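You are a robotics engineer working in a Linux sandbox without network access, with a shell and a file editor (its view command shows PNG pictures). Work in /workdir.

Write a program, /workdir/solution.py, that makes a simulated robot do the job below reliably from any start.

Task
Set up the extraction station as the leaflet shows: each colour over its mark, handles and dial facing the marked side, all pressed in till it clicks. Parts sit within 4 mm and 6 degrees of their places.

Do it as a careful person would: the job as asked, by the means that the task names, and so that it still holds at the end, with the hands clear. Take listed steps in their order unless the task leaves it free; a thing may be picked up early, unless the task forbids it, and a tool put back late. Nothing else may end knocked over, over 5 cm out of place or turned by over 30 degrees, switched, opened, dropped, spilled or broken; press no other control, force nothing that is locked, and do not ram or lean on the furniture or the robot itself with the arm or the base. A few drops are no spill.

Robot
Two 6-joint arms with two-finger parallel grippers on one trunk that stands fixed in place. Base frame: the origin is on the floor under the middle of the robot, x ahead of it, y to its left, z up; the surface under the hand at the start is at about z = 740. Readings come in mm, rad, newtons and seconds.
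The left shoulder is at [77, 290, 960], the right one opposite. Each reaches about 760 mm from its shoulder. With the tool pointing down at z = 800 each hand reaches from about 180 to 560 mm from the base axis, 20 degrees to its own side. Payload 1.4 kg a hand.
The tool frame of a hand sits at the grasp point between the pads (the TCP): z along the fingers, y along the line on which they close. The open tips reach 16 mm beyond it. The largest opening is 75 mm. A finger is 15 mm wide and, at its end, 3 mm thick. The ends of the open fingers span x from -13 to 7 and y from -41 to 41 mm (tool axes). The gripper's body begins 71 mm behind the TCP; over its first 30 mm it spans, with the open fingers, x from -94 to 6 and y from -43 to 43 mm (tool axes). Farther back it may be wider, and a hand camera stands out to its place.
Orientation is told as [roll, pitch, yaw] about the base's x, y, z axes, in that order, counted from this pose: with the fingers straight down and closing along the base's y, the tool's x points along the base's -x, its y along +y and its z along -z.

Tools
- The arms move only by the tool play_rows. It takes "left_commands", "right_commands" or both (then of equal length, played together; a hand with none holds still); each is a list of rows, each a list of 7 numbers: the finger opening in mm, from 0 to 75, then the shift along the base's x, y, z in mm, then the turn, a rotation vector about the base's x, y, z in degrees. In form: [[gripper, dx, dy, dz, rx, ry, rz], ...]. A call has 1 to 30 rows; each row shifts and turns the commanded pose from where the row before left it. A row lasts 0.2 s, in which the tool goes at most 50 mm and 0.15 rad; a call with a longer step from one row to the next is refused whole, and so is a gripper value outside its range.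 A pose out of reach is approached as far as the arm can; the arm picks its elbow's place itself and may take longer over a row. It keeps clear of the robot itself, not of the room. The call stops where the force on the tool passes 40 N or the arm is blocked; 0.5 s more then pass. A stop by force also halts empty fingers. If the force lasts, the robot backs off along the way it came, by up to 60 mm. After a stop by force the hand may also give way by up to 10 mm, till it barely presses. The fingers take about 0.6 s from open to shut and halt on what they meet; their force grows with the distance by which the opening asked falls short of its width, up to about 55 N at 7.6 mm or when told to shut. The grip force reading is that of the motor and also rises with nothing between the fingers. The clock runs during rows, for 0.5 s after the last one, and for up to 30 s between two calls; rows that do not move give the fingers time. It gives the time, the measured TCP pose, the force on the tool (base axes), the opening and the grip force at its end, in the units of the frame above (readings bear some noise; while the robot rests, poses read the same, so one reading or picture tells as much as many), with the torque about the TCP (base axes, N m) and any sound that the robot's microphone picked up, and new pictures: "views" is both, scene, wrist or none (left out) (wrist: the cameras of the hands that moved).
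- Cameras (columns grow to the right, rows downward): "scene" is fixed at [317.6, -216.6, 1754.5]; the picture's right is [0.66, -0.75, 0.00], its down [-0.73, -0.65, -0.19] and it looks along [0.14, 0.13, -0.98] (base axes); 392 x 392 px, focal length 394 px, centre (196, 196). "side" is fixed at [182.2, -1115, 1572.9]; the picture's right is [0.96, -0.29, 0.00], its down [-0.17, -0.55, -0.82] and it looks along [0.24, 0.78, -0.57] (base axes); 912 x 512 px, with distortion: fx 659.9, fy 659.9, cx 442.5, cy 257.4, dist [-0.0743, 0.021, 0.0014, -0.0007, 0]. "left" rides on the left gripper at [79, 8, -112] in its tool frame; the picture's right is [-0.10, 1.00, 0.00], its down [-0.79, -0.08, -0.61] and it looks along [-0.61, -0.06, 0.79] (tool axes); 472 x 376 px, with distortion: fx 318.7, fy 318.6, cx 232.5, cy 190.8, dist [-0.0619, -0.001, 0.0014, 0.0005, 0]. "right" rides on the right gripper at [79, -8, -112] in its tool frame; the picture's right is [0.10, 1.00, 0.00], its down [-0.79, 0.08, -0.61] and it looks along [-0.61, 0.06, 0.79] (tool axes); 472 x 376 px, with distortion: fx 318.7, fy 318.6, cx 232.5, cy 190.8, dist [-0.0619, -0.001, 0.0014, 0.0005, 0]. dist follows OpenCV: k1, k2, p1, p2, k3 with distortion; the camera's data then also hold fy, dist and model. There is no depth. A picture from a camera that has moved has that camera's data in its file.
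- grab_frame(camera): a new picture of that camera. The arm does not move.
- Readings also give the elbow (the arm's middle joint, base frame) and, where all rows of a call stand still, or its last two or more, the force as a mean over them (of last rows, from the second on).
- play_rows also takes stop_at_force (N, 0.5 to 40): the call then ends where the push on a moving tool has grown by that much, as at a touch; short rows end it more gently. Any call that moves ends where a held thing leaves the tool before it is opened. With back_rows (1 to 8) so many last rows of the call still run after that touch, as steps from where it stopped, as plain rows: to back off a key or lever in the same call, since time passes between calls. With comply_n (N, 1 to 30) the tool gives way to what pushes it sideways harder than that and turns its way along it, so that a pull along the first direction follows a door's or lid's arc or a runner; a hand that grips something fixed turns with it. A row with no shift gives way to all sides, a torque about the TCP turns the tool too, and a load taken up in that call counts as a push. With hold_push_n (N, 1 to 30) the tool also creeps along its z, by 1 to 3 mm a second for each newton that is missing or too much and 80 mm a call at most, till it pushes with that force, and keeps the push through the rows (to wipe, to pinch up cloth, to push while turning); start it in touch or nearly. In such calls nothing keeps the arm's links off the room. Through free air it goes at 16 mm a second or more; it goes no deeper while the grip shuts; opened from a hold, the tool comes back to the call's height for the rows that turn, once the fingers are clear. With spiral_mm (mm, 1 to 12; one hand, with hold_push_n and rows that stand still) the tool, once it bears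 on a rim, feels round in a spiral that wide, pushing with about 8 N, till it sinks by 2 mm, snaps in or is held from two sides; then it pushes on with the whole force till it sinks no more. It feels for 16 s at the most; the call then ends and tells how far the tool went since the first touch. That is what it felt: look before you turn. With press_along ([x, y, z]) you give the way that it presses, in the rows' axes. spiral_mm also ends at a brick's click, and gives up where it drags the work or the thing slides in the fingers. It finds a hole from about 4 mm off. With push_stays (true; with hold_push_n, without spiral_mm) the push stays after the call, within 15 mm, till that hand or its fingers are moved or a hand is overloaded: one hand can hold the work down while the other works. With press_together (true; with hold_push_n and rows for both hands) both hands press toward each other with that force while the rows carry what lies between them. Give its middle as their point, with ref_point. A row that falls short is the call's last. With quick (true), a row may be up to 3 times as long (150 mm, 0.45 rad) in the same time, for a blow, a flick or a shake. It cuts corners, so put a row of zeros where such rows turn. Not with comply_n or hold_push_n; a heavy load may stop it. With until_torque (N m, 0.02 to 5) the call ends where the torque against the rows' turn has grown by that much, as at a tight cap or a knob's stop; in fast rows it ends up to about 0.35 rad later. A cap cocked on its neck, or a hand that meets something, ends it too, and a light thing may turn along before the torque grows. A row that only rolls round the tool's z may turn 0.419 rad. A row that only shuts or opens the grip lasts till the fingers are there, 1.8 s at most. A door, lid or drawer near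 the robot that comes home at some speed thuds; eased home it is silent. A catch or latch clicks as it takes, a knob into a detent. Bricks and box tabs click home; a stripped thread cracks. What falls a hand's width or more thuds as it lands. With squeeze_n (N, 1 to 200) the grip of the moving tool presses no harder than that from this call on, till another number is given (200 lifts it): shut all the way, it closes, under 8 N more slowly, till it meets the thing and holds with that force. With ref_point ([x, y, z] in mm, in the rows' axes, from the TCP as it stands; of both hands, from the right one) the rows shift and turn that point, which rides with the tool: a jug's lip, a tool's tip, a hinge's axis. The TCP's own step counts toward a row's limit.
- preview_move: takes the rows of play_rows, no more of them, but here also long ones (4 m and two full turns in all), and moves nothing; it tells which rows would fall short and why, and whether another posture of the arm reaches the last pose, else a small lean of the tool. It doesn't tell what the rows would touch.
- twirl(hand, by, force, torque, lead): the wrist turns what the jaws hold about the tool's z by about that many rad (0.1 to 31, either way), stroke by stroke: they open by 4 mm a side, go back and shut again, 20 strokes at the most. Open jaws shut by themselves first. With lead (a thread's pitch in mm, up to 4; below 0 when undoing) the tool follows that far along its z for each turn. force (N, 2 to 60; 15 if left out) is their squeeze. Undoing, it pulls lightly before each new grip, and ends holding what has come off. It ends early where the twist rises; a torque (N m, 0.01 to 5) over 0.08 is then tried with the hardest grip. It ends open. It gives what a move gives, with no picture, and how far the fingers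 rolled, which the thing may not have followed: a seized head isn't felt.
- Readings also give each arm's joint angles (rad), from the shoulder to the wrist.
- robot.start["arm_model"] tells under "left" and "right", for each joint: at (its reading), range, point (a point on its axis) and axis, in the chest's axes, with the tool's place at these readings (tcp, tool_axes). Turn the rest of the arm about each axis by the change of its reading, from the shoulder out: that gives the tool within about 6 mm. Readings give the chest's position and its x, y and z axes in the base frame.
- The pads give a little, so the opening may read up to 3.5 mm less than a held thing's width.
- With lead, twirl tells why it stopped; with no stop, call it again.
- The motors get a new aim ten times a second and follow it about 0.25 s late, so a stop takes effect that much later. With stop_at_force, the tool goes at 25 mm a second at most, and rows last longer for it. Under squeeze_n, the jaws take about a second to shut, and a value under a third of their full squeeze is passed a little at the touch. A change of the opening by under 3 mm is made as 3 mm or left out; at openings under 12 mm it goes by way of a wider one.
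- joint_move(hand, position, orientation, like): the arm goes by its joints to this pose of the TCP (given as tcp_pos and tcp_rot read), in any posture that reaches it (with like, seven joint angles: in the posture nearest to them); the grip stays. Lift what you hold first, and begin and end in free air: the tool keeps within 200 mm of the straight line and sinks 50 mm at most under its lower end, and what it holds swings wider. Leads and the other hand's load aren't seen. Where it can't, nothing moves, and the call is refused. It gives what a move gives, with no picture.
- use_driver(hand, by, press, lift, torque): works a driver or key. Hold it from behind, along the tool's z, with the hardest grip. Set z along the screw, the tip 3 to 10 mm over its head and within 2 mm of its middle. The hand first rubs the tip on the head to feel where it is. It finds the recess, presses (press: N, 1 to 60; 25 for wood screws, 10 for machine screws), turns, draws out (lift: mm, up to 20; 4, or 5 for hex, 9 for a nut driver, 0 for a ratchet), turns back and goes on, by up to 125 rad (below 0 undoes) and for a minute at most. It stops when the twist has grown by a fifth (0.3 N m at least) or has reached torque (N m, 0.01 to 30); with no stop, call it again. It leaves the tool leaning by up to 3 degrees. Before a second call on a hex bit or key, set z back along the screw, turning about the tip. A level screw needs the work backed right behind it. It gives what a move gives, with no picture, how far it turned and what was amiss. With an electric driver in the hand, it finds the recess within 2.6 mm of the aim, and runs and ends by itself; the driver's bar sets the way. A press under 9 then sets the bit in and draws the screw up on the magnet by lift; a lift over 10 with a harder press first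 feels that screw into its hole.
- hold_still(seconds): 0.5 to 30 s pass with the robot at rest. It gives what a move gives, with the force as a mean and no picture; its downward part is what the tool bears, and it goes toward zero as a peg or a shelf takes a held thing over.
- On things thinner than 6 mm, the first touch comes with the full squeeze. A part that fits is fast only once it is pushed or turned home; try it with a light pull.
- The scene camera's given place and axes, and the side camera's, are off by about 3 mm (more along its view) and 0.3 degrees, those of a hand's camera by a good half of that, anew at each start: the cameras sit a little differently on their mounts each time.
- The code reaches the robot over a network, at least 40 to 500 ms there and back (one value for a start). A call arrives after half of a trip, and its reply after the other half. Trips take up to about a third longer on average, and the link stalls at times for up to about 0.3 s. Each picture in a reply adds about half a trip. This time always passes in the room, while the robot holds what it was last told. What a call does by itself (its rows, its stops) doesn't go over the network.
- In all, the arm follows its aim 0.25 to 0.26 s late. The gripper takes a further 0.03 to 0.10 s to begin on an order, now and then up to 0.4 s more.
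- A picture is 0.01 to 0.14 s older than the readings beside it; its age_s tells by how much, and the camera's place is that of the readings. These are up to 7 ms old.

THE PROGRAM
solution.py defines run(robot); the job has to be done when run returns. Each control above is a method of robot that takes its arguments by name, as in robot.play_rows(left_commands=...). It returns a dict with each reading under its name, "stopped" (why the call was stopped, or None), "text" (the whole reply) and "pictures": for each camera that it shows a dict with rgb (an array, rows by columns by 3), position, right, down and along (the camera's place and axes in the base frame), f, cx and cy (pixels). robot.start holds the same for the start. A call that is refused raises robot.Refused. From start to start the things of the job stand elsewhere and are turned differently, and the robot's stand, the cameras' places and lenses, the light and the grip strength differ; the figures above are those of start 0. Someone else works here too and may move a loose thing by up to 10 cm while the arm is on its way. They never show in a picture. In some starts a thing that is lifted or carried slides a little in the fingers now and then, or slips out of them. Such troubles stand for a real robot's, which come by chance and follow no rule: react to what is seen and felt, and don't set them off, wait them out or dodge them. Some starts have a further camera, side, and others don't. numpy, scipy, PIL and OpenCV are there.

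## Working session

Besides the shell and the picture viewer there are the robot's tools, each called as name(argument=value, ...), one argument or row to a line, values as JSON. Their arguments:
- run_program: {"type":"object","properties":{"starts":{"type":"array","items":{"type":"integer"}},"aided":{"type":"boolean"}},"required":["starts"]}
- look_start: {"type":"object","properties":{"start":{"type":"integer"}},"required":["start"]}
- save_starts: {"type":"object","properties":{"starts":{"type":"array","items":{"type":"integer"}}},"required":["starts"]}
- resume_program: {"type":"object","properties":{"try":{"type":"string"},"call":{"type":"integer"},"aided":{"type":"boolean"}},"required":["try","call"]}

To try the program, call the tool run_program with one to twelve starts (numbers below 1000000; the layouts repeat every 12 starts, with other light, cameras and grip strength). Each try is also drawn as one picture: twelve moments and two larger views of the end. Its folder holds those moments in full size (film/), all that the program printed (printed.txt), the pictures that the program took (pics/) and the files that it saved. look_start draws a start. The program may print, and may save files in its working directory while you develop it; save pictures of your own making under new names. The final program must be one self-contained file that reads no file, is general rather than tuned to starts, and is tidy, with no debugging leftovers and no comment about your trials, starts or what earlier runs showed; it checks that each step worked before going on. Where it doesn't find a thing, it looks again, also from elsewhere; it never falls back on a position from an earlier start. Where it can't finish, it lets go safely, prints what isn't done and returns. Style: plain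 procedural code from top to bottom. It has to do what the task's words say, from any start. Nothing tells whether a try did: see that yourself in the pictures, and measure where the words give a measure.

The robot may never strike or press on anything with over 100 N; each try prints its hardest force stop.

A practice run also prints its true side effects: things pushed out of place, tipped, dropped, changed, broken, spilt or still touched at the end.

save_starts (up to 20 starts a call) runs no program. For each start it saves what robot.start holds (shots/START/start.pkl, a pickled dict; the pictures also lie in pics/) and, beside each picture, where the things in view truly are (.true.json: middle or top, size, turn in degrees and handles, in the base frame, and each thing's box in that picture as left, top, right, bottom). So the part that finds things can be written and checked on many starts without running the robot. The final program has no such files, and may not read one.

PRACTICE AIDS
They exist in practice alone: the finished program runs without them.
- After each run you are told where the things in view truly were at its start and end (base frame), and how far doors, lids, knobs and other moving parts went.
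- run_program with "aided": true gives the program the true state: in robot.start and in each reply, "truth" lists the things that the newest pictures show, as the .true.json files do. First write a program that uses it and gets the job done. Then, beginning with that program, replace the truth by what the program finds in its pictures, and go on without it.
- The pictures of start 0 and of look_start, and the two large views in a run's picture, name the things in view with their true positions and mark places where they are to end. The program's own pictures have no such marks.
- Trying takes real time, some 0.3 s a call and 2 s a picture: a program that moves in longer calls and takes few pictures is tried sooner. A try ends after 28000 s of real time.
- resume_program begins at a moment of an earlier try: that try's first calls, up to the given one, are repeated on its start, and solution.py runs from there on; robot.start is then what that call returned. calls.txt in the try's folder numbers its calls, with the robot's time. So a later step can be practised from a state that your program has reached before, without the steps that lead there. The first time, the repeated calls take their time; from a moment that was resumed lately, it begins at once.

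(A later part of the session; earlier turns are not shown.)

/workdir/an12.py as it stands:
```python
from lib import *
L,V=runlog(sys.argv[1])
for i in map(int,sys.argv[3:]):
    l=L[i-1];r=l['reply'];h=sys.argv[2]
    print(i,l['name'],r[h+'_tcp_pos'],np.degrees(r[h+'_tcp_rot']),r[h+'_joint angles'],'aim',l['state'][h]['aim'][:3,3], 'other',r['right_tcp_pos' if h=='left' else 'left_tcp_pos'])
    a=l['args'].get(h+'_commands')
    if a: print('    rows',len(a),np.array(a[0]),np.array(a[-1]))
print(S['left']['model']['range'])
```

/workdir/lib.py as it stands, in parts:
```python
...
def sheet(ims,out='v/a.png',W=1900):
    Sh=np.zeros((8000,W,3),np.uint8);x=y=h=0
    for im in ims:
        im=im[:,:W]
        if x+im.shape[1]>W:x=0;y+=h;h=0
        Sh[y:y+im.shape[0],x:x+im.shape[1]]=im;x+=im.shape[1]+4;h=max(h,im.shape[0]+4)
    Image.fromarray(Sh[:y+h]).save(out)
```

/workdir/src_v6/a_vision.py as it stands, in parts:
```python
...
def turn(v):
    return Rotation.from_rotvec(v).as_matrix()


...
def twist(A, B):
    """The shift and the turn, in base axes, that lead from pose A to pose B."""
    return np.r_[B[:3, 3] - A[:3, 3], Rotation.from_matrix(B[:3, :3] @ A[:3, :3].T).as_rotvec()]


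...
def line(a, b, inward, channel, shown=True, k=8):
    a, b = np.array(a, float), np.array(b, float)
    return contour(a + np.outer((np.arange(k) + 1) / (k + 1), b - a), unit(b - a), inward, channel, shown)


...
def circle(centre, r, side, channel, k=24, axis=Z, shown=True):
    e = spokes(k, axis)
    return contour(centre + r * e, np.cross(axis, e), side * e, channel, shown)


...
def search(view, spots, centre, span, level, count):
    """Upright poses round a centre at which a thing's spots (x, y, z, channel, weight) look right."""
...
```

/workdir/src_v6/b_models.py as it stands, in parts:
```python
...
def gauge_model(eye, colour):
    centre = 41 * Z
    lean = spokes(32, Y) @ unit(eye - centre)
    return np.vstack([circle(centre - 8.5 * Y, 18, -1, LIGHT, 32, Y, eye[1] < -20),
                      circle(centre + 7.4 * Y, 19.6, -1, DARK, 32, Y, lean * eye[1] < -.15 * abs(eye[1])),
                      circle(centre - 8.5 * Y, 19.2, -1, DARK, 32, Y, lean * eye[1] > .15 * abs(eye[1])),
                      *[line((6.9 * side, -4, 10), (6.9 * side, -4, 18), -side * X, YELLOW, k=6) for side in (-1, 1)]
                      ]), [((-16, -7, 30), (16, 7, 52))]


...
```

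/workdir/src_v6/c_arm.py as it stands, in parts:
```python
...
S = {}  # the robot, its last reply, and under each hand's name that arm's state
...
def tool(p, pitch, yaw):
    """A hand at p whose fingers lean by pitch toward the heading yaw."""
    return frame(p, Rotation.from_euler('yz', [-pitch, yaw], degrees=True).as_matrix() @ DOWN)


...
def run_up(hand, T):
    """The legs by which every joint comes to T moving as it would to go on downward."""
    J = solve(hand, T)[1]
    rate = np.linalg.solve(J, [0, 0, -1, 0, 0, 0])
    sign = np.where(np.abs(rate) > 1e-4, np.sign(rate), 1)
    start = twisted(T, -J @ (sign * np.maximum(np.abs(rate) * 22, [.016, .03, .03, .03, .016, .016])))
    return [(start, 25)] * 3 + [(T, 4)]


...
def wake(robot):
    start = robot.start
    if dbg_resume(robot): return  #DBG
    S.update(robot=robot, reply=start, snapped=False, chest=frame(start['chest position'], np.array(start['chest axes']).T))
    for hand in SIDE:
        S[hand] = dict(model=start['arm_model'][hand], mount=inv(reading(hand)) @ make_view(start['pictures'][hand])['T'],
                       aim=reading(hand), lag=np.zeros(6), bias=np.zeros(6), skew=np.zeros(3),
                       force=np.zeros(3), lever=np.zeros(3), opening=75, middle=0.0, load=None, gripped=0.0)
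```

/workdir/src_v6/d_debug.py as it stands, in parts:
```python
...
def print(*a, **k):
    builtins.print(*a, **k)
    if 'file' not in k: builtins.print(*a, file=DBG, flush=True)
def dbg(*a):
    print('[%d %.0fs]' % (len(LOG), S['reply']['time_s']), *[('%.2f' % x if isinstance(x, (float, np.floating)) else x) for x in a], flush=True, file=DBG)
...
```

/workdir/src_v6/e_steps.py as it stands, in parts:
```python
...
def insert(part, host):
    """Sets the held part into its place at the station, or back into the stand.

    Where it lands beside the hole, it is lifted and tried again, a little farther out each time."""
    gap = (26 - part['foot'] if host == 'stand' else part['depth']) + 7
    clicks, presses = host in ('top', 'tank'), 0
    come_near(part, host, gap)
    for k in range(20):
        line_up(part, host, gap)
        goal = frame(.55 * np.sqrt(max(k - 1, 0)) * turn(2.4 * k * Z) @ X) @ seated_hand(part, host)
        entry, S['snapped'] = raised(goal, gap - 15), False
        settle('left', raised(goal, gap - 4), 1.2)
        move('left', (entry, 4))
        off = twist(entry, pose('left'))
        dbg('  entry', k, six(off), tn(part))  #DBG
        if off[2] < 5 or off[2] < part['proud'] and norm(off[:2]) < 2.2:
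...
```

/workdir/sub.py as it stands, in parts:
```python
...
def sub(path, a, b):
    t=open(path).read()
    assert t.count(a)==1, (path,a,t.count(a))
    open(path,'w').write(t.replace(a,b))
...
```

```bash
cd /workdir; cat an21.py; grep -n "red_cartridge" -A70 runs/030_start58/dbg.txt | cut -c1-200 | head -90
```

```text
from lib import *
import re
rows=[]
for d in sorted(glob.glob('runs/%s_start*'%sys.argv[1])):
    L,V=pickle.load(open(d+'/log.pkl','rb'))
    lines=open(d+'/dbg.txt').read().split('\n');part=None
    for j,l in enumerate(lines):
        m=re.match(r'\[(\d+) .*grip (\w+ (stopcock|cartridge)|gauge)',l)
        if m: part=m.group(2)
        m=re.match(r'\[(\d+) .*entry (\d+) \[([^\]]*)\]',l)
        if m and part and sys.argv[2] in part:
            n,k=int(m.group(1)),int(m.group(2));off=np.array(m.group(3).split(),float)
            tr=L[n-1]['reply']['truth'];c=COLOURS.index(part.split()[0])
            t=[x for x in tr if COLOURS[c]+dict(stopcock=' stop',cartridge=' sorb')[part.split()[1]] in x['name']][0]
            h=[x for x in tr if 'tank top' in x['name']][0]
            # where it finally sits, by the last truth before the next grip
            nn=next(int(re.match(r'\[(\d+)',q).group(1)) for q in lines[j:] if '=====' in q)
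            tr2=L[nn-1]['reply']['truth'];t2=[x for x in tr2 if x['name']==t['name']][0];h2=[x for x in tr2 if 'tank top' in x['name']][0]
            R=turn(Z*np.radians(h['yaw']))
            e=R.T@((np.array(t['centre'])-h['centre'])-(np.array(t2['centre'])-h2['centre']))
            sun=R.T@(.55*np.sqrt(max(k-1,0))*turn(2.4*k*Z)@X);o=R.T@off[:3]
            miss='MISSED' in lines[j+1] or 'MISSED' in lines[j+2]
            rows.append((k,miss,*e,*sun[:2],*o))
            if k or miss: print(d[9:],part,k,'MISS' if miss else 'in  ','true off',e,'tilt',t['tilt'],'sun',sun[:2],'hand off',o,' -> vision err',e[:2]-sun[:2]-o[:2])
r=np.array(rows);k=r[:,0]==0
print('first tries',k.sum(),'missed',r[k,1].sum(),'hand off sd',r[k,7:9].std(0),'mean',r[k,7:9].mean(0).round(2).tolist())
k=r[:,1]==0
print('at success: sun+hand off mean',(r[k,5:7]+r[k,7:9]).mean(0).round(2).tolist(),(r[k,5:7]+r[k,7:9]).std(0))
324:[197 449s] ===== red_cartridge calls so far 272
325-[198 454s]   see #75 stand [519.4  94.2 739.8] rpy [ -0.2   0.4 -87.6] 0.92 77
326-[198 454s] approach stand pitch 35.00 off [-4.1 -2.5 -2.6  0.6  0.6 -0.3]
327-[199 457s] settle left [-0.   1.  -1.4  0.3 -0.1 -0. ] bias [ 2.9 -0.4  0.8  0.  -0.2  0. ]
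328-[200 458s]   at grasp [0.1 1.4 0.8]
329-[201 460s] grip gauge 38.40 [([585.0, 98.0, 789.0], -89.0, 3)]
330-[201 460s]   see #76 stand [519.6  90.9 739.2] rpy [ -0.1  -0.2 -88. ] 0.64 82
331-[201 460s]   see #76 ('gauge', 3) [584.6  93.1 758. ] rpy [ -0.3  -3.2 -88.5] 1.00 68
332-[201 460s]   held [ 0.4  1.1 -1.3  0.5  3.7  0.5] middle 0.49 -0.86
333-[203 466s]   see #77 ('gauge', 3) [264.2 -60.7 880.7] rpy [  -0.3    0.2 -159.5] 0.98 66
334-[203 466s]    follow [-0.1 -0.1  0.1  0.1  0.1  0.1] 38.40 [([262.0, -62.0, 909.0], -160.0, 1)]
335-[203 466s]   see #77 tank [397.8 -88.5 743.6] rpy [   1.     0.1 -158.9] 0.74 368
336-[203 466s]   see #77 port [397.9 -88.6 743.4] rpy [   1.     0.1 -158.9] 0.98 48
337-[204 470s]   see #78 ('gauge', 3) [ 265.8 -131.7  804.6] rpy [  -0.8   -0.  -158.6] 1.00 68
338-[204 470s]    follow [ 0.2 -0.1  0.  -0.  -0.3  0.1] 38.40 [([265.0, -132.0, 832.0], -159.0, 1)]
339-[204 470s]   see #78 tank [395.7 -86.4 743.4] rpy [  -0.     0.2 -158.4] 0.65 103
340-[204 470s]   see #78 port [395.6 -86.7 743.2] rpy [  -0.     0.3 -158.4] 0.96 38
341-[204 470s]   hover off [24.6  3.5 -4.6 -0.6 -0.5  0.3]
342-[205 473s] settle left [ 0.6 -2.8  1.7 -0.6 -0.2  0.2] bias [ 3.3 -2.4  2.  -0.4 -0.4  0.2]
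343-[205 473s]   see #79 ('gauge', 3) [ 289.6 -125.6  798.7] rpy [  -0.6    0.  -158.6] 1.00 68
344-[205 473s]    follow [-0.  0. -0.  0.  0. -0.] 38.40 [([289.0, -125.0, 826.0], -159.0, 1)]
345-[205 473s]   see #79 tank [394.4 -87.5 741.9] rpy [  -0.2   -0.4 -158.5] 0.69 93
346-[205 473s]   see #79 port [394.3 -87.9 741.7] rpy [  -0.2   -0.3 -158.5] 0.95 36
347-[205 473s]   hover off [ 0.2 -3.5  1.5 -0.5  0.2  0.1]
348-[206 476s] settle left [ 0.1 -0.5  0.6 -0.2 -0.2 -0.1] bias [ 3.4 -2.7  2.4 -0.5 -0.5  0.1]
349-[207 477s]   entry 0 [-0.2  0.6  7.   0.2 -0.2  0.3] [([289.0, -128.0, 820.0], -159.0, 0)]
350-[207 477s]   MISSED gauge
351-[209 479s]   see #80 ('gauge', 3) [ 288.4 -129.8  800.6] rpy [  -0.6   -0.3 -158.3] 1.00 68
352-[209 479s]    follow [ 0.  -0.2  0.  -0.2 -0.1  0. ] 38.40 [([288.0, -129.0, 827.0], -159.0, 1)]
353-[209 479s]   see #80 tank [395.1 -88.6 743.2] rpy [   0.1   -0.2 -158.7] 0.72 104
354-[209 479s]   see #80 port [395.2 -89.  743. ] rpy [   0.1   -0.1 -158.7] 0.96 43
355-[209 479s]   hover off [ 1.5 -0.1  0.4 -0.7 -0.3 -0.4]
356-[210 482s] settle left [-0.8 -0.8 -0.3 -0.1  0.3  0.1] bias [ 2.8 -3.2  2.2 -0.6 -0.3  0.2]
357-[211 484s]   entry 1 [-0.8  0.5  5.9  0.3 -0.3  0.3] [([289.0, -128.0, 820.0], -159.0, 0)]
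358-[211 484s]   MISSED gauge
359-[213 486s]   see #81 ('gauge', 3) [ 291.4 -127.9  800.6] rpy [  -0.9    0.2 -158.7] 1.00 68
360-[213 486s]    follow [ 0.1 -0.3  0.  -0.3 -0.1  0. ] 38.40 [([289.0, -129.0, 827.0], -159.0, 1)]
361-[213 486s]   see #81 tank [396.9 -85.7 743.2] rpy [  -0.2   -0.  -158.1] 0.72 103
362-[213 486s]   see #81 port [397.1 -86.1 742.9] rpy [  -0.2    0.  -158.1] 0.98 42
363-[213 486s]   hover off [ 0.9  0.2 -0.2 -0.7 -0.1  0.7]
364-[214 488s] settle left [-0.2  0.2  3.1 -0.4 -0.1 -0.1] bias [ 2.7 -3.1  4.4 -0.8 -0.3  0.1]
365-[215 491s] settle left [-0.2  0.9 -2.8  0.3  0.  -0.1] bias [ 2.5 -2.4  2.4 -0.6 -0.3  0. ]
366-[216 494s] settle left [ 1.3  1.1 -0.9 -0.1 -0.1  0. ] bias [ 3.4 -1.6  1.8 -0.7 -0.4  0. ]
367-[217 495s]   entry 2 [ 1.   1.3  7.1  0.3 -0.1 -0. ] [([291.0, -128.0, 821.0], -159.0, 1)]
368-[217 495s]   MISSED gauge
369-[219 497s]   see #82 ('gauge', 3) [ 294.6 -127.4  801.7] rpy [  -0.4    0.2 -157.7] 1.00 68
370-[219 497s]    follow [ 0.  -0.1  0.  -0.2 -0.   0. ] 38.40 [([292.0, -127.0, 829.0], -158.0, 1)]
371-[219 497s]   see #82 tank [397.1 -86.  743.1] rpy [   0.     0.1 -158. ] 0.73 103
372-[219 497s]   see #82 port [397.1 -86.4 742.8] rpy [   0.     0.1 -158. ] 0.95 41
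373-[219 497s]   hover off [-1.9 -1.  -1.5 -0.5 -0.  -0.2]
374-[220 500s] settle left [ -5.    5.1 -11.9   1.5   1.3   0.1] bias [-0.1  1.9 -6.5  0.3  0.5  0.1]
375-[221 502s] settle left [ 3.  -1.2  7.  -0.6 -0.8  0.1] bias [ 2.   1.1 -1.6 -0.1  0.   0.2]
376-[222 505s] settle left [ -3.9   4.2 -11.5   1.3   1.6  -0.5] bias [-0.7  4.  -9.   0.8  1.1 -0.2]
377-[223 507s]   entry 3 [ 6.5 -9.2 21.6 -3.  -2.2  0.3] [([300.0, -138.0, 836.0], -158.0, 4)]
378-[223 507s]   MISSED gauge
379-[225 510s]   see #83 ('gauge', 3) [ 287.8 -124.4  794.7] rpy [  -1.4   -0.6 -158.1] 1.00 68
380-[225 510s]    follow [ 0. -0.  0.  0. -0. -0.] 38.40 [([288.0, -124.0, 822.0], -158.0, 2)]
381-[225 510s]   see #83 tank [394.6 -88.5 742.8] rpy [   0.4   -0.2 -158.9] 0.59 66
382-[225 510s]   see #83 port [394.5 -88.7 742.6] rpy [   0.4   -0.2 -158.9] 0.71 25
383-[225 510s]   hover off [ 0.6 -3.4  5.9 -1.6 -1.  -0.8]
384-[226 517s] settle left [ 3.9 -4.   7.  -1.  -1.1  0.2] bias [ 2.   1.2 -4.1  0.   0.3 -0. ]
385-[226 517s]   see #84 ('gauge', 3) [ 284.5 -124.   793.7] rpy [  -1.3   -0.6 -159. ] 1.00 68
386-[226 517s]    follow [-0. -0.  0. -0. -0.  0.] 38.40 [([285.0, -124.0, 822.0], -159.0, 1)]
387-[226 517s]   see #84 tank [394.7 -87.5 742.6] rpy [  -0.2   -0.1 -158.8] 0.59 68
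388-[226 517s]   see #84 port [394.7 -87.8 742.5] rpy [  -0.2   -0.  -158.8] 0.69 24
389-[226 517s]   hover off [ 4.3 -4.2  6.6 -0.9 -1.   0.2]
390-[227 525s] settle left [ 1.3 -2.6  3.9 -0.5 -0.6  0.1] bias [ 2.9 -0.7 -1.4 -0.3 -0.1  0.1]
391-[227 525s]   see #85 ('gauge', 3) [ 287.4 -126.1  796.5] rpy [  -0.7   -0.5 -159. ] 1.00 68
392-[227 525s]    follow [ 0.1 -0.  -0.  -0.  -0.1 -0. ] 38.40 [([288.0, -126.0, 824.0], -159.0, 1)]
393-[227 525s]   see #85 tank [394.8 -86.3 742.8] rpy [  -0.5    0.1 -158.2] 0.67 91
394-[227 525s]   see #85 port [394.7 -86.9 742.5] rpy [  -0.5    0.1 -158.2] 0.92 33
```

```bash
cd /workdir; sed -n 394,480p runs/030_start58/dbg.txt | grep -v "see #\|follow" | cut -c1-200;  OMP_NUM_THREADS=1 python3 an12.py 30s58 left 206 207 214 215 216 217 219 220 221 222 223 225 226 227 | cut -c1-200
```

```text
[227 525s]   hover off [ 1.6 -3.5  3.6 -0.1 -0.6  0.8]
[228 528s] settle left [ 1.3 -1.7  2.5 -0.2 -0.1  0.1] bias [ 3.8 -1.9  0.3 -0.5 -0.2  0.1]
[229 531s] settle left [-0.5  1.  -0.4 -0.3  0.  -0.3] bias [ 3.4 -1.1  0.  -0.7 -0.1 -0.1]
[230 532s]   entry 4 [-0.2  0.6  7.1  0.5 -0.3 -0.6] [([289.0, -128.0, 820.0], -159.0, 1)]
[230 532s]   MISSED gauge
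[232 534s]   hover off [ 2.4  0.5 -1.5 -0.2 -0.2 -0.1]
[233 537s] settle left [ 0.5 -0.7 -0.7 -0.  -0.1  0. ] bias [ 3.8 -1.6 -0.4 -0.7 -0.2 -0.1]
[234 538s]   entry 5 [ 2.2 -4.7  7.7 -1.2 -0.6 -0.1] [([293.0, -135.0, 822.0], -159.0, 1)]
[234 538s]   MISSED gauge
[236 540s]   hover off [-1.2  1.5  0.3 -0.1 -0.1  0.3]
[237 543s] settle left [ 0.4  0.7 -0.4 -0.1 -0.1  0.1] bias [ 4.  -1.1 -0.7 -0.8 -0.3 -0. ]
[238 545s]   entry 6 [-0.2 -0.1  5.5  0.2 -0.  -0. ] [([289.0, -128.0, 820.0], -158.0, 1)]
[238 545s]   MISSED gauge
[240 547s]   hover off [ 0.7 -1.9  1.5 -0.8 -0.3 -0.3]
[241 550s] settle left [-0.9  0.4  0.3  0.1 -0.   0.3] bias [ 3.4 -0.9 -0.5 -0.7 -0.3  0.2]
[242 551s]   entry 7 [ 1.8 -2.9  7.  -0.9 -0.5  0. ] [([292.0, -133.0, 822.0], -159.0, 1)]
[242 551s]   MISSED gauge
[244 553s]   hover off [ 0.8  3.3 -3.1  0.3 -0.   0. ]
[245 556s] settle left [ 0.1 -0.2  0.  -0.1 -0.1 -0.3] bias [ 3.5 -1.  -0.5 -0.8 -0.3 -0.1]
[246 557s]   entry 8 [ 1.2 -3.8  7.5 -0.7 -0.7 -0.4] [([293.0, -132.0, 822.0], -159.0, 0)]
[246 557s]   MISSED gauge
[248 559s]   hover off [-0.7  0.5 -1.5 -0.2 -0.1  0.6]
[249 562s] settle left [ 0.1  0.8 -0.6 -0.   0.   0.2] bias [ 3.6 -0.4 -0.9 -0.8 -0.3  0.1]
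[250 564s]   entry 9 [-1.4 -0.2  5.8  0.1 -0.2 -0. ] [([290.0, -127.0, 819.0], -158.0, 1)]
[250 564s]   MISSED gauge
[252 566s]   hover off [-1.   0.1 -3.9 -0.2  0.2 -0.1]
[253 569s] settle left [ 0.1 -0.2 -0.7  0.1  0.1  0.1] bias [ 3.6 -0.6 -1.4 -0.8 -0.2  0.2]
[254 570s]   entry 10 [ 0.6 -3.9  7.7 -1.  -0.7  0.2] [([294.0, -134.0, 822.0], -158.0, 1)]
[254 570s]   MISSED gauge
[256 572s]   hover off [-1.1  0.8 -0.3 -0.3  0.3  0.3]
[257 576s] settle left [ -4.6   6.4 -11.5   1.6   1.2  -0.4] bias [ 0.4  3.9 -9.   0.3  0.6 -0.1]
[258 578s] settle left [ 3.2 -0.2  5.4 -0.5 -0.7  0.3] bias [ 2.7  3.7 -5.2 -0.1  0.2  0.1]
[259 581s] settle left [ -4.3   2.6 -11.4   1.    1.1  -0.1] bias [-0.3  5.5 -9.   0.7  0.9  0. ]
[260 582s]   entry 11 [ 5.4 -8.8 21.4 -2.5 -1.8  0.2] [([300.0, -136.0, 836.0], -158.0, 3)]
[260 582s]   MISSED gauge
[262 585s]   hover off [-0.2 -4.3  2.  -1.8 -0.7 -1.9]
[263 592s] settle left [ 3.9 -4.6  6.9 -1.5 -1.2 -0.1] bias [ 2.4  2.3 -4.1 -0.4  0.1 -0. ]
[263 592s]   hover off [ 3.9 -5.4  6.5 -1.2 -1.8  1. ]
[264 599s] settle left [ 1.6 -2.6  4.5 -0.8 -0.5 -0. ] bias [ 3.5  0.5 -1.  -1.  -0.2 -0.1]
[264 599s]   hover off [ 2.  -2.6  4.8 -0.7 -0.2 -0.2]
[265 606s] settle left [-0.2  0.1 -0.4 -0.1 -0.3  0.2] bias [ 3.3  0.5 -1.2 -1.  -0.4  0. ]
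[266 607s]   entry 12 [ 0.2  2.   1.2  0.2 -0.5  0.3] [([289.0, -127.0, 815.0], -159.0, 0)]
206 play_rows [290.0, -130.1, 844.0] [  4.5 -34.4 -70.7] [1.089, 0.571, 0.0, 1.716, 0.251, 1.567, -0.119] aim [ 289.8 -130.8  837.5] other [295.2, -381.6, 958.2]
    rows 9 [ 0.  12.3 -3.7 37.3 -2.  -0.4 -1. ] [ 0.  -0.9 -0.4 -3.6  0.  -0.   0.1]
207 play_rows [289.9, -130.0, 840.6] [  4.9 -34.5 -70.8] [1.091, 0.576, 0.0, 1.724, 0.234, 1.573, -0.119] aim [ 289.8 -130.9  827. ] other [295.2, -381.7, 958.2]
    rows 3 [ 0.  -0.   0.1 -3.6 -0.  -0.  -0. ] [ 0.   0.  -0.1 -3.4 -0.1 -0.1 -0. ]
214 play_rows [292.9, -130.5, 842.0] [  4.7 -34.6 -70.5] [1.086, 0.578, 0.0, 1.716, 0.239, 1.571, -0.119] aim [ 291.9 -131.4  838.2] other [295.2, -381.7, 958.2]
    rows 9 [ 0.   7.4  3.8 14.7 -0.2  0.   0.2] [ 0.  -0.9 -0.4 -3.6  0.  -0.   0.1]
215 play_rows [292.9, -131.2, 847.9] [  4.5 -35.3 -70.4] [1.086, 0.564, 0.0, 1.717, 0.239, 1.567, -0.117] aim [ 291.7 -131.2  840.4] other [295.2, -381.7, 958.2]
    rows 10 [ 0.   9.7 -2.7 29.9 -1.8 -0.8 -0.9] [ 0.  -0.9 -0.4 -3.6  0.  -0.   0.1]
216 play_rows [291.4, -131.4, 846.0] [  4.5 -34.9 -70.5] [1.087, 0.571, 0.0, 1.714, 0.244, 1.567, -0.117] aim [ 291.6 -130.5  838.4] other [295.2, -381.7, 958.2]
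    rows 9 [ 0.  12.1 -0.4 38.3 -1.5 -0.7 -1.1] [ 0.  -0.9 -0.4 -3.6  0.  -0.   0.1]
217 play_rows [293.7, -129.0, 841.2] [  4.8 -34.8 -70.7] [1.082, 0.574, 0.0, 1.726, 0.229, 1.569, -0.124] aim [ 298.4 -126.4  826.9] other [295.2, -381.7, 958.2]
    rows 4 [ 0.   5.9  3.1 -2.6  0.3 -0.6 -0.3] [ 0.   0.3  0.3 -3.  -0.  -0.   0. ]
219 play_rows [294.3, -128.9, 850.3] [  5.  -34.7 -70.4] [1.082, 0.56, 0.0, 1.709, 0.26, 1.574, -0.12] aim [ 300.9 -133.1  863. ] other [295.2, -381.7, 958.2]
    rows 2 [ 0.   2.2 -7.2 23.8 -2.  -0.3  0.9] [ 0.  -0.7 -0.6  5.3 -0.2  0.1  0.1]
220 play_rows [297.9, -134.4, 856.7] [  5.8 -37.  -71.2] [1.082, 0.548, 0.0, 1.717, 0.222, 1.574, -0.127] aim [ 292.7 -128.8  837.5] other [295.2, -381.7, 958.2]
    rows 9 [ 0.   4.1  3.2 14.8 -0.2 -0.1 -1.6] [ 0.  -0.9 -0.4 -3.6  0.  -0.   0.1]
221 play_rows [289.9, -128.1, 837.8] [  4.2 -34.3 -70.3] [1.087, 0.578, 0.0, 1.731, 0.229, 1.566, -0.115] aim [ 289.2 -125.2  829.2] other [295.2, -381.7, 958.3]
    rows 9 [ 0.   8.8  2.4 31.9 -0.7  0.2 -1. ] [ 0.  -0.9 -0.4 -3.6  0.  -0.   0.1]
222 play_rows [296.8, -133.5, 856.3] [  6.1 -36.9 -70.9] [1.087, 0.545, 0.0, 1.726, 0.218, 1.587, -0.12] aim [ 291.3 -126.1  834.1] other [295.1, -381.7, 958.3]
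    rows 10 [ 0.  10.4 -3.  30.6 -1.8 -0.9 -0.9] [ 0.  -0.9 -0.4 -3.6  0.  -0.   0.1]
223 play_rows [299.4, -138.5, 855.4] [  6.2 -38.7 -71.1] [1.086, 0.55, 0.0, 1.738, 0.171, 1.581, -0.12] aim [ 286.4 -124.1  815.7] other [295.1, -381.7, 958.3]
    rows 6 [ 0.  -1.5 -1.8  0.2 -0.5  0.4 -0.4] [ 0.  -0.7  0.8 -3.7  0.2  0.3 -0.1]
225 play_rows [288.9, -126.4, 843.3] [  4.1 -33.8 -70.2] [1.086, 0.567, 0.0, 1.721, 0.26, 1.566, -0.115] aim [ 288.5 -128.   839.7] other [295.1, -381.7, 958.3]
    rows 3 [ 0.   0.7 -1.3  5.3  0.4  0.4  0. ] [ 0.  -2.6  3.5 -1.3  1.2  0.8 -0.2]
226 play_rows [285.6, -125.8, 842.2] [  3.8 -34.3 -71. ] [1.089, 0.557, 0.0, 1.747, 0.237, 1.552, -0.124] aim [ 285.2 -123.7  831.1] other [295.1, -381.7, 958.3]
    rows 10 [ 0.   6.1  3.3 17.7 -0.8 -0.7 -0.8] [ 0.  -0.9 -0.4 -3.6  0.  -0.   0.1]
227 play_rows [288.6, -127.4, 844.9] [  4.1 -34.8 -71.1] [1.086, 0.557, 0.0, 1.738, 0.236, 1.553, -0.127] aim [ 288.3 -126.8  835.5] other [295.1, -381.7, 958.3]
    rows 10 [ 0.  10.7 -3.6 30.4 -1.8 -1.  -0.8] [ 0.  -0.9 -0.4 -3.6  0.  -0.   0.1]
[[-2.58309, 3.01942], [-1.53589, 2.05949], [0.0, 0.0], [0.03491, 3.05433], [-1.53589, 1.53589], [0.03491, 3.10669], [-2.05949, 2.05949]]
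```

```bash
cd /workdir; cat > an27.py <<'EOF'
from lib import *
import re
import matplotlib; matplotlib.use('Agg'); import matplotlib.pyplot as plt
fig,ax=plt.subplots(1,3,figsize=(18,6))
for a,kind in zip(ax,('stopcock','cartridge','gauge')):
  rows=[]
  for d in sorted(sum([glob.glob('runs/%s_start*'%r) for r in sys.argv[1:]],[])):
    lines=open(d+'/dbg.txt').read().split('\n');part=None
    R=turn(Z*np.radians(-158))
    for j,l in enumerate(lines):
        m=re.match(r'\[(\d+) .*grip (\w+ (stopcock|cartridge|tube)|gauge)',l)
        if m: part=m.group(2)
        m=re.match(r'\[(\d+) .*entry (\d+) \[([^\]]*)\]',l)
        if m and part and kind in part:
            k=int(m.group(2));off=np.array(m.group(3).split(),float)
            s=np.array(re.search(r'left \[([^\]]*)\]',lines[j-1]).group(1).split(),float)
            sun=R.T@(.55*np.sqrt(max(k-1,0))*turn(2.4*k*Z)@X)
            lev=dict(stopcock=31,cartridge=48,gauge=50)[kind]
            pre=-R.T@(s[:3]+np.cross(np.radians(s[3:]),-lev*Z)); o=R.T@(off[:3]+np.cross(np.radians(off[3:]),-lev*Z))
            nx=[x for x in lines[j+1:j+16] if 'MISSED' in x or 'snap' in x]
            miss=not nx or 'MISSED' in nx[0]
            rows.append((k,miss,*(sun+pre)[:2],*(sun+o)[:2],off[2]))
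            if kind=='gauge' and (miss or k): print(d[5:],k,'MISS' if miss else 'in  ',(sun+pre)[:2],(sun+o)[:2],off[2])
  r=np.array(rows);ok=r[:,1]==0
  print(kind,'first tries',(r[:,0]==0).sum(),'missed',r[r[:,0]==0,1].sum(),'all',len(r),'in mean',r[ok,2:6].mean(0).round(2).tolist(),'sd',r[ok,2:6].std(0).round(2).tolist(),'miss mean',r[~ok,2:6].mean(0).round(2).tolist())
  a.plot(*r[ok,2:4].T,'go');a.plot(*r[~ok,2:4].T,'rx');a.plot(*r[ok&(r[:,0]>0),2:4].T,'k.');a.set_xlim(-3,3);a.set_ylim(-3,3);a.grid();a.set_title(kind)
plt.tight_layout();plt.savefig('v/a.png',dpi=80)
EOF
OMP_NUM_THREADS=1 python3 an27.py 028 029 030
```

```text
Traceback (most recent call last):
  File "/workdir/an27.py", line 3, in <module>
    import matplotlib; matplotlib.use('Agg'); import matplotlib.pyplot as plt
    ^^^^^^^^^^^^^^^^^
ModuleNotFoundError: No module named 'matplotlib'
```

```bash
cd /workdir; python3 - <<'EOF'
t=open('an27.py').read()
t=t.replace("import matplotlib; matplotlib.use('Agg'); import matplotlib.pyplot as plt\n","").replace("fig,ax=plt.subplots(1,3,figsize=(18,6))","ax=[np.full((480,480,3),255,np.uint8) for _ in range(3)]")
t=t[:t.index("  a.plot")]+'''  for g in range(0,481,80): cv2.line(a,(g,0),(g,480),(200,)*3 if g!=240 else (0,)*3);cv2.line(a,(0,g),(480,g),(200,)*3 if g!=240 else (0,)*3)
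  for x in r: cv2.circle(a,(int(240+80*x[2]),int(240-80*x[3])),4,(255,0,0) if x[1] else (0,160,0) if x[0]==0 else (0,0,255),-1)
  cv2.putText(a,kind,(5,20),0,.7,(0,0,0))
sheet(ax)
'''
open('an27.py','w').write(t)
EOF
OMP_NUM_THREADS=1 python3 an27.py 028 029 030
```

```text
stopcock first tries 102 missed 14.0 all 130 in mean [-0.18, -0.02, 0.22, 0.76] sd [0.51, 0.6, 0.59, 0.47] miss mean [0.15, -0.0, 0.15, 1.4]
cartridge first tries 102 missed 4.0 all 106 in mean [-0.14, -0.09, -0.06, 0.0] sd [0.52, 0.53, 0.57, 0.63] miss mean [-0.15, -0.21, -1.63, 1.23]
028_start31 0 MISS [-0.4 -0.1] [ 0.2 -0.5] 6.2
028_start31 1 in   [ 0.3 -0.3] [ 0.5 -1.1] 0.6
028_start34 0 MISS [ 0.1 -1.2] [ 0.1 -0.1] 5.6
028_start34 1 MISS [0.5 0.7] [0.6 5.2] 7.2
028_start34 2 in   [-0.2  0.8] [ 1.3 -0. ] 4.8
028_start35 0 MISS [-0.1  0.2] [-0.3 -1.2] 5.9
028_start35 1 MISS [-0.6  0.1] [-0.1 -0.4] 5.2
028_start35 2 MISS [-0.   0.3] [0.3 0. ] 6.9
028_start35 3 MISS [-0.  -0.1] [-0.8 -0.5] 6.0
028_start35 4 MISS [ 1.  -0.9] [ 0.5 -1.2] 5.6
028_start35 5 MISS [-1.3  1.2] [-1.4  5.9] 7.1
028_start35 6 in   [-0.2 -2.2] [ 2.  -1.4] 2.5
028_start39 0 MISS [-0.2 -0.8] [ 0.3 -1.2] 6.0
028_start39 1 in   [-0.  -0.1] [ 0.4 -1.8] 1.0
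029_start35 0 MISS [0.5 0.1] [ 0.3 -0.1] 7.4
029_start35 1 MISS [ 0.2 -0.7] [ 1.5 -0.3] 6.2
029_start35 2 MISS [-0.1  1.3] [ 1.5 -0.6] 5.9
029_start35 3 in   [-1.5 -0.3] [-0.2 -1.4] 1.1
029_start45 0 MISS [ 0.1 -0.4] [ 1.2 -0.3] 5.9
029_start45 1 MISS [ 0.6 -0.2] [ 2.4 -0.5] 5.0
029_start45 2 in   [ 0.9 -0.4] [ 2.5 -0.4] 0.6
029_start47 0 MISS [-0.5 -0.6] [-0.4 -1.2] 7.5
029_start47 1 in   [ 0.7 -0.5] [-0.4 -1.6] 3.4
030_start28 0 MISS [ 0.7 -0.8] [-0.7 -0.8] 8.7
030_start28 1 MISS [0.5 0.4] [0.1 6.3] 8.3
030_start28 2 MISS [-0.6  0.6] [0.3 6.5] 7.8
030_start28 3 MISS [-1.2 -0.5] [-0.5  5.2] 8.1
030_start28 4 MISS [ 1.3 -1. ] [1.2 5.9] 8.4
030_start28 5 MISS [-3.7  7.4] [-2.6 15.7] 21.1
030_start28 6 in   [ 0.6 -3.7] [ 0.1 -1.5] 1.5
030_start48 0 MISS [0.1 0.3] [ 0.3 -0.6] 6.1
030_start48 1 in   [ 0.2 -0. ] [ 1.  -1.5] 1.0
030_start52 0 MISS [ 0.7 -0.7] [-0.1 -1.2] 5.8
030_start52 1 in   [-0.4 -0.1] [ 1.  -1.2] 4.8
030_start58 0 MISS [ 0.  -0.7] [-0.3 -0.7] 7.0
030_start58 1 MISS [-1.3 -0.4] [ 0.2 -0.9] 5.9
030_start58 2 MISS [1.8 0.9] [-1.4 -0.5] 7.1
030_start58 3 MISS [-3.6  6.5] [-4.  13.7] 21.6
030_start58 4 MISS [0.7 0.7] [ 0.5 -1.1] 7.1
030_start58 5 MISS [-0.4  0. ] [-1.   7.2] 7.7
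030_start58 6 MISS [ 0.5 -0.8] [ 0.  -1.4] 5.5
030_start58 7 MISS [0.4 1.7] [0.3 5.1] 7.0
030_start58 8 MISS [-1.4 -0.3] [-1.5  4.8] 7.5
030_start58 9 MISS [ 1.5 -0.4] [ 2.3 -1.4] 5.8
030_start58 10 MISS [-0.1  1.5] [0.6 6.5] 7.7
030_start58 11 MISS [-4.7  3.8] [-3.5 11.4] 21.4
030_start58 12 in   [1.9 0.2] [ 0.4 -1.5] 1.2
gauge first tries 33 missed 11.0 all 69 in mean [0.11, -0.34, 0.32, -0.96] sd [0.64, 0.89, 0.67, 0.47] miss mean [-0.25, 0.48, -0.1, 2.3]
```

View /workdir/v/a.png

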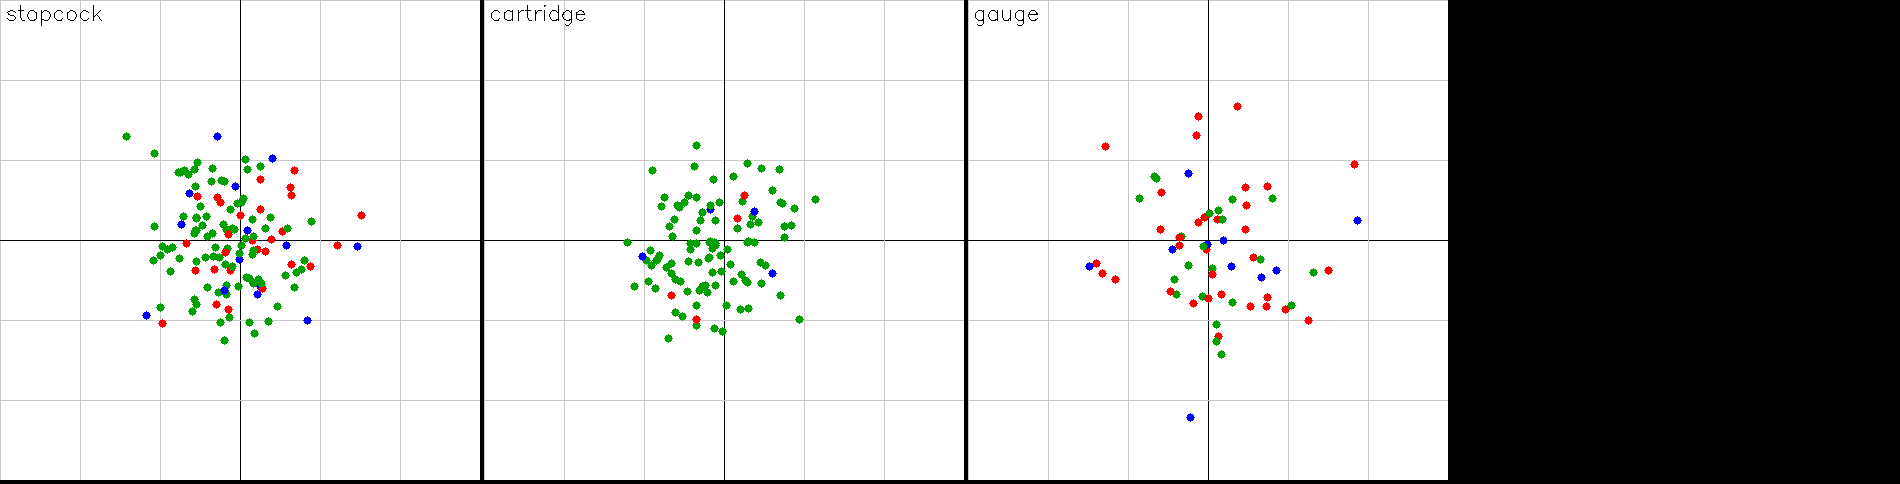

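```bash
cd /workdir; for k in gauge stopcock cartridge tube; do grep -h "sits.*$k" runs/02[89]*/dbg.txt runs/03*/dbg.txt | grep -v Trouble | awk -F'[][]' '{print $4}' | python3 -c "
import sys,numpy as np
a=np.loadtxt(sys.stdin);print('$k',len(a),a.mean(0).round(2),a.std(0).round(2))"; done; sed -i "s/if kind=='gauge' and (miss or k)/if kind=='stopcock' and (miss or k)/" an27.py; OMP_NUM_THREADS=1 python3 an27.py 028 029 030 | head -48; grep -h -A3 "grip gauge" runs/0[23]*/dbg.txt | grep "  held" | tail -34 | awk -F'[][]' '{print $4}' | python3 -c "
import sys,numpy as np
a=np.loadtxt(sys.stdin);print(len(a),a.mean(0).round(2),a.std(0).round(2))"
```

```text
gauge 33 [-0.15  0.03 -0.12  0.16  0.08  0.22] [0.16 0.21 0.12 0.21 0.17 0.55]
stopcock 102 [ 0.26 -0.6  -0.8   0.2   0.05  0.23] [0.14 0.22 0.31 0.16 0.21 0.59]
cartridge 102 [-0.01  0.39  0.06  0.34 -0.    0.  ] [0.22 0.21 0.17 0.22 0.21 0.  ]
tube 102 [ 0.32 -0.45  0.18 -0.15 -0.13  0.  ] [0.29 0.33 0.59 0.18 0.13 0.  ]
028_start28 0 MISS [ 0.6 -0.3] [ 0.8 -0.2] 7.8
028_start28 1 MISS [ 0.3 -0.1] [-0.1  2. ] 8.5
028_start28 2 MISS [ 0.2 -0.1] [0.1 3.3] 6.8
028_start28 3 MISS [-1. -1.] [-0.6 -0.5] 7.6
028_start28 4 in   [-0.  -0.2] [0.4 1.6] 3.9
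028_start29 0 MISS [0.6 0.7] [-1.5  0.6] 6.1
028_start29 1 in   [ 0.3 -0.6] [0.9 0.2] -1.2
028_start35 0 MISS [-0.1 -0.9] [1.4 1.1] 6.3
028_start35 1 MISS [-0.1 -0.4] [1.1 1. ] 5.7
028_start35 2 in   [0.4 1. ] [0.9 0.3] -0.3
028_start37 0 MISS [0.  0.3] [0.9 1.7] 6.5
028_start37 1 MISS [1.5 0.3] [-1.6  0.6] 5.9
028_start37 2 in   [-0.1  0.7] [0.5 1. ] -0.2
028_start39 0 MISS [-0.2 -0.2] [1.3 1.2] 6.0
028_start39 1 in   [0.1 0.1] [1.8 1.4] -0.0
028_start39 0 MISS [-0.1  0.1] [0.3 0.7] 5.9
028_start39 1 in   [ 0.2 -0.7] [0.  0.3] 0.7
029_start35 0 MISS [ 0.3 -0.6] [0.4 2.4] 6.5
029_start35 1 MISS [ 0.2 -0. ] [1.4 1.8] 5.5
029_start35 2 MISS [0.3 0.8] [-0.5  3. ] 6.1
029_start35 3 in   [-1.2 -0.9] [-0.7  1.6] 4.9
029_start35 0 MISS [-0.3 -0.4] [-0.6  1.2] 6.6
029_start35 1 MISS [0.4 0. ] [-2.7  4.3] 6.4
029_start35 2 MISS [-0.3  0.5] [0.8 4.2] 6.0
029_start35 3 MISS [-0.3 -0.8] [-1.7  2.7] 6.0
029_start35 4 in   [ 1.5 -0.1] [0.8 0.5] 1.8
029_start38 0 MISS [0.6 0.6] [0.3 1. ] 6.3
029_start38 1 in   [ 0.8 -1. ] [0.1 0.9] 1.7
029_start40 0 MISS [-0.5  0.5] [-0.7  1. ] 6.8
029_start40 1 in   [ 0.6 -0.1] [0.9 0.1] 1.9
029_start44 0 MISS [0.5 0.1] [0.  1.3] 5.9
029_start44 1 in   [-0.7  0.2] [0.5 1.1] 1.9
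029_start45 0 MISS [ 1.2 -0.1] [0.5 2. ] 6.2
029_start45 1 in   [-0.6  0.6] [1.  0.9] 0.5
029_start47 0 MISS [0.3 0.4] [1.8 0.9] 6.7
029_start47 1 MISS [-0.2  0.5] [0.2 0.8] 7.0
029_start47 2 MISS [0.7 0.9] [1.2 1. ] 6.8
029_start47 3 MISS [-0.6 -0.4] [-0.1  0.2] 6.0
029_start47 4 MISS [ 0.9 -0.3] [ 1.2 -0.1] 5.7
029_start47 5 in   [-0.3  1.3] [0.3 1.9] 1.0
030_start55 0 MISS [-0.7 -0. ] [ 0.5 -0.2] 7.0
030_start55 1 in   [-0.2 -0.6] [-0.7  1. ] 1.3
stopcock first tries 102 missed 14.0 all 130 in mean [-0.18, -0.02, 0.22, 0.76] sd [0.51, 0.6, 0.59, 0.47] miss mean [0.15, -0.0, 0.15, 1.4]
cartridge first tries 102 missed 4.0 all 106 in mean [-0.14, -0.09, -0.06, 0.0] sd [0.52, 0.53, 0.57, 0.63] miss mean [-0.15, -0.21, -1.63, 1.23]
gauge first tries 33 missed 11.0 all 69 in mean [0.11, -0.34, 0.32, -0.96] sd [0.64, 0.89, 0.67, 0.47] miss mean [-0.25, 0.48, -0.1, 2.3]
34 [ 0.15  0.71 -0.56  0.26  2.05  0.06] [0.21 1.03 1.32 0.26 1.63 0.35]
```

```bash
cd /workdir; cat > /tmp/e.py <<'EOF'
exec(open('/workdir/sub.py').read())
sub(B,"    centre = 41 * Z\n    lean","    centre = 41 * Z - .9 * Y\n    lean")
sub(B,"line((6.9 * side, -4, 10), (6.9 * side, -4, 18)","line((6.9 * side, -4.9, 10), (6.9 * side, -4.9, 18)")
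sub(C,'''    """The legs by which every joint comes to T moving as it would to go on downward."""''','''    """The legs by which every joint comes to T moving as it would to go on downward.

    The joints that take no part in that come from the hand's chosen side."""''')
sub(C,"np.sign(rate), 1)","np.sign(rate), S[hand]['side'])")
sub(C,"skew=np.zeros(3),\n","skew=np.zeros(3), side=1,\n")
sub(E,"""    clicks, presses = host in ('top', 'tank'), 0
""","""    clicks, presses = host in ('top', 'tank'), 0
    S['left']['side'] = -1 if host == 'tank' else 1  # keeps the fingers off the top's edge
""")
EOF
python3 /tmp/e.py; python3 build.py e_steps.py; grep -n "side=1" -B2 -A2 src/c_arm.py; OMP_NUM_THREADS=1 python3 - <<'EOF'
from lib import *
T=tool((290,-130,844),35,-70)
for s in (1,-1):
    S['left']['side']=s
    d=twist(T,run_up('left',T)[0][0]);print(s,turn(Z*np.radians(-158)).T@d[:3],np.degrees(d[3:]))
EOF
```

```text
1464 lines
213-    for hand in SIDE:
214-        S[hand] = dict(model=start['arm_model'][hand], mount=inv(reading(hand)) @ make_view(start['pictures'][hand])['T'],
215:                       aim=reading(hand), lag=np.zeros(6), bias=np.zeros(6), skew=np.zeros(3), side=1,
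216-                       force=np.zeros(3), lever=np.zeros(3), opening=75, middle=0.0, load=None, gripped=0.0)
1 [-5.8 -0.6 22.1] [-0.2  0.2 -0.4]
-1 [ 5.8  0.6 21.9] [ 0.2 -0.2  0.4]
```

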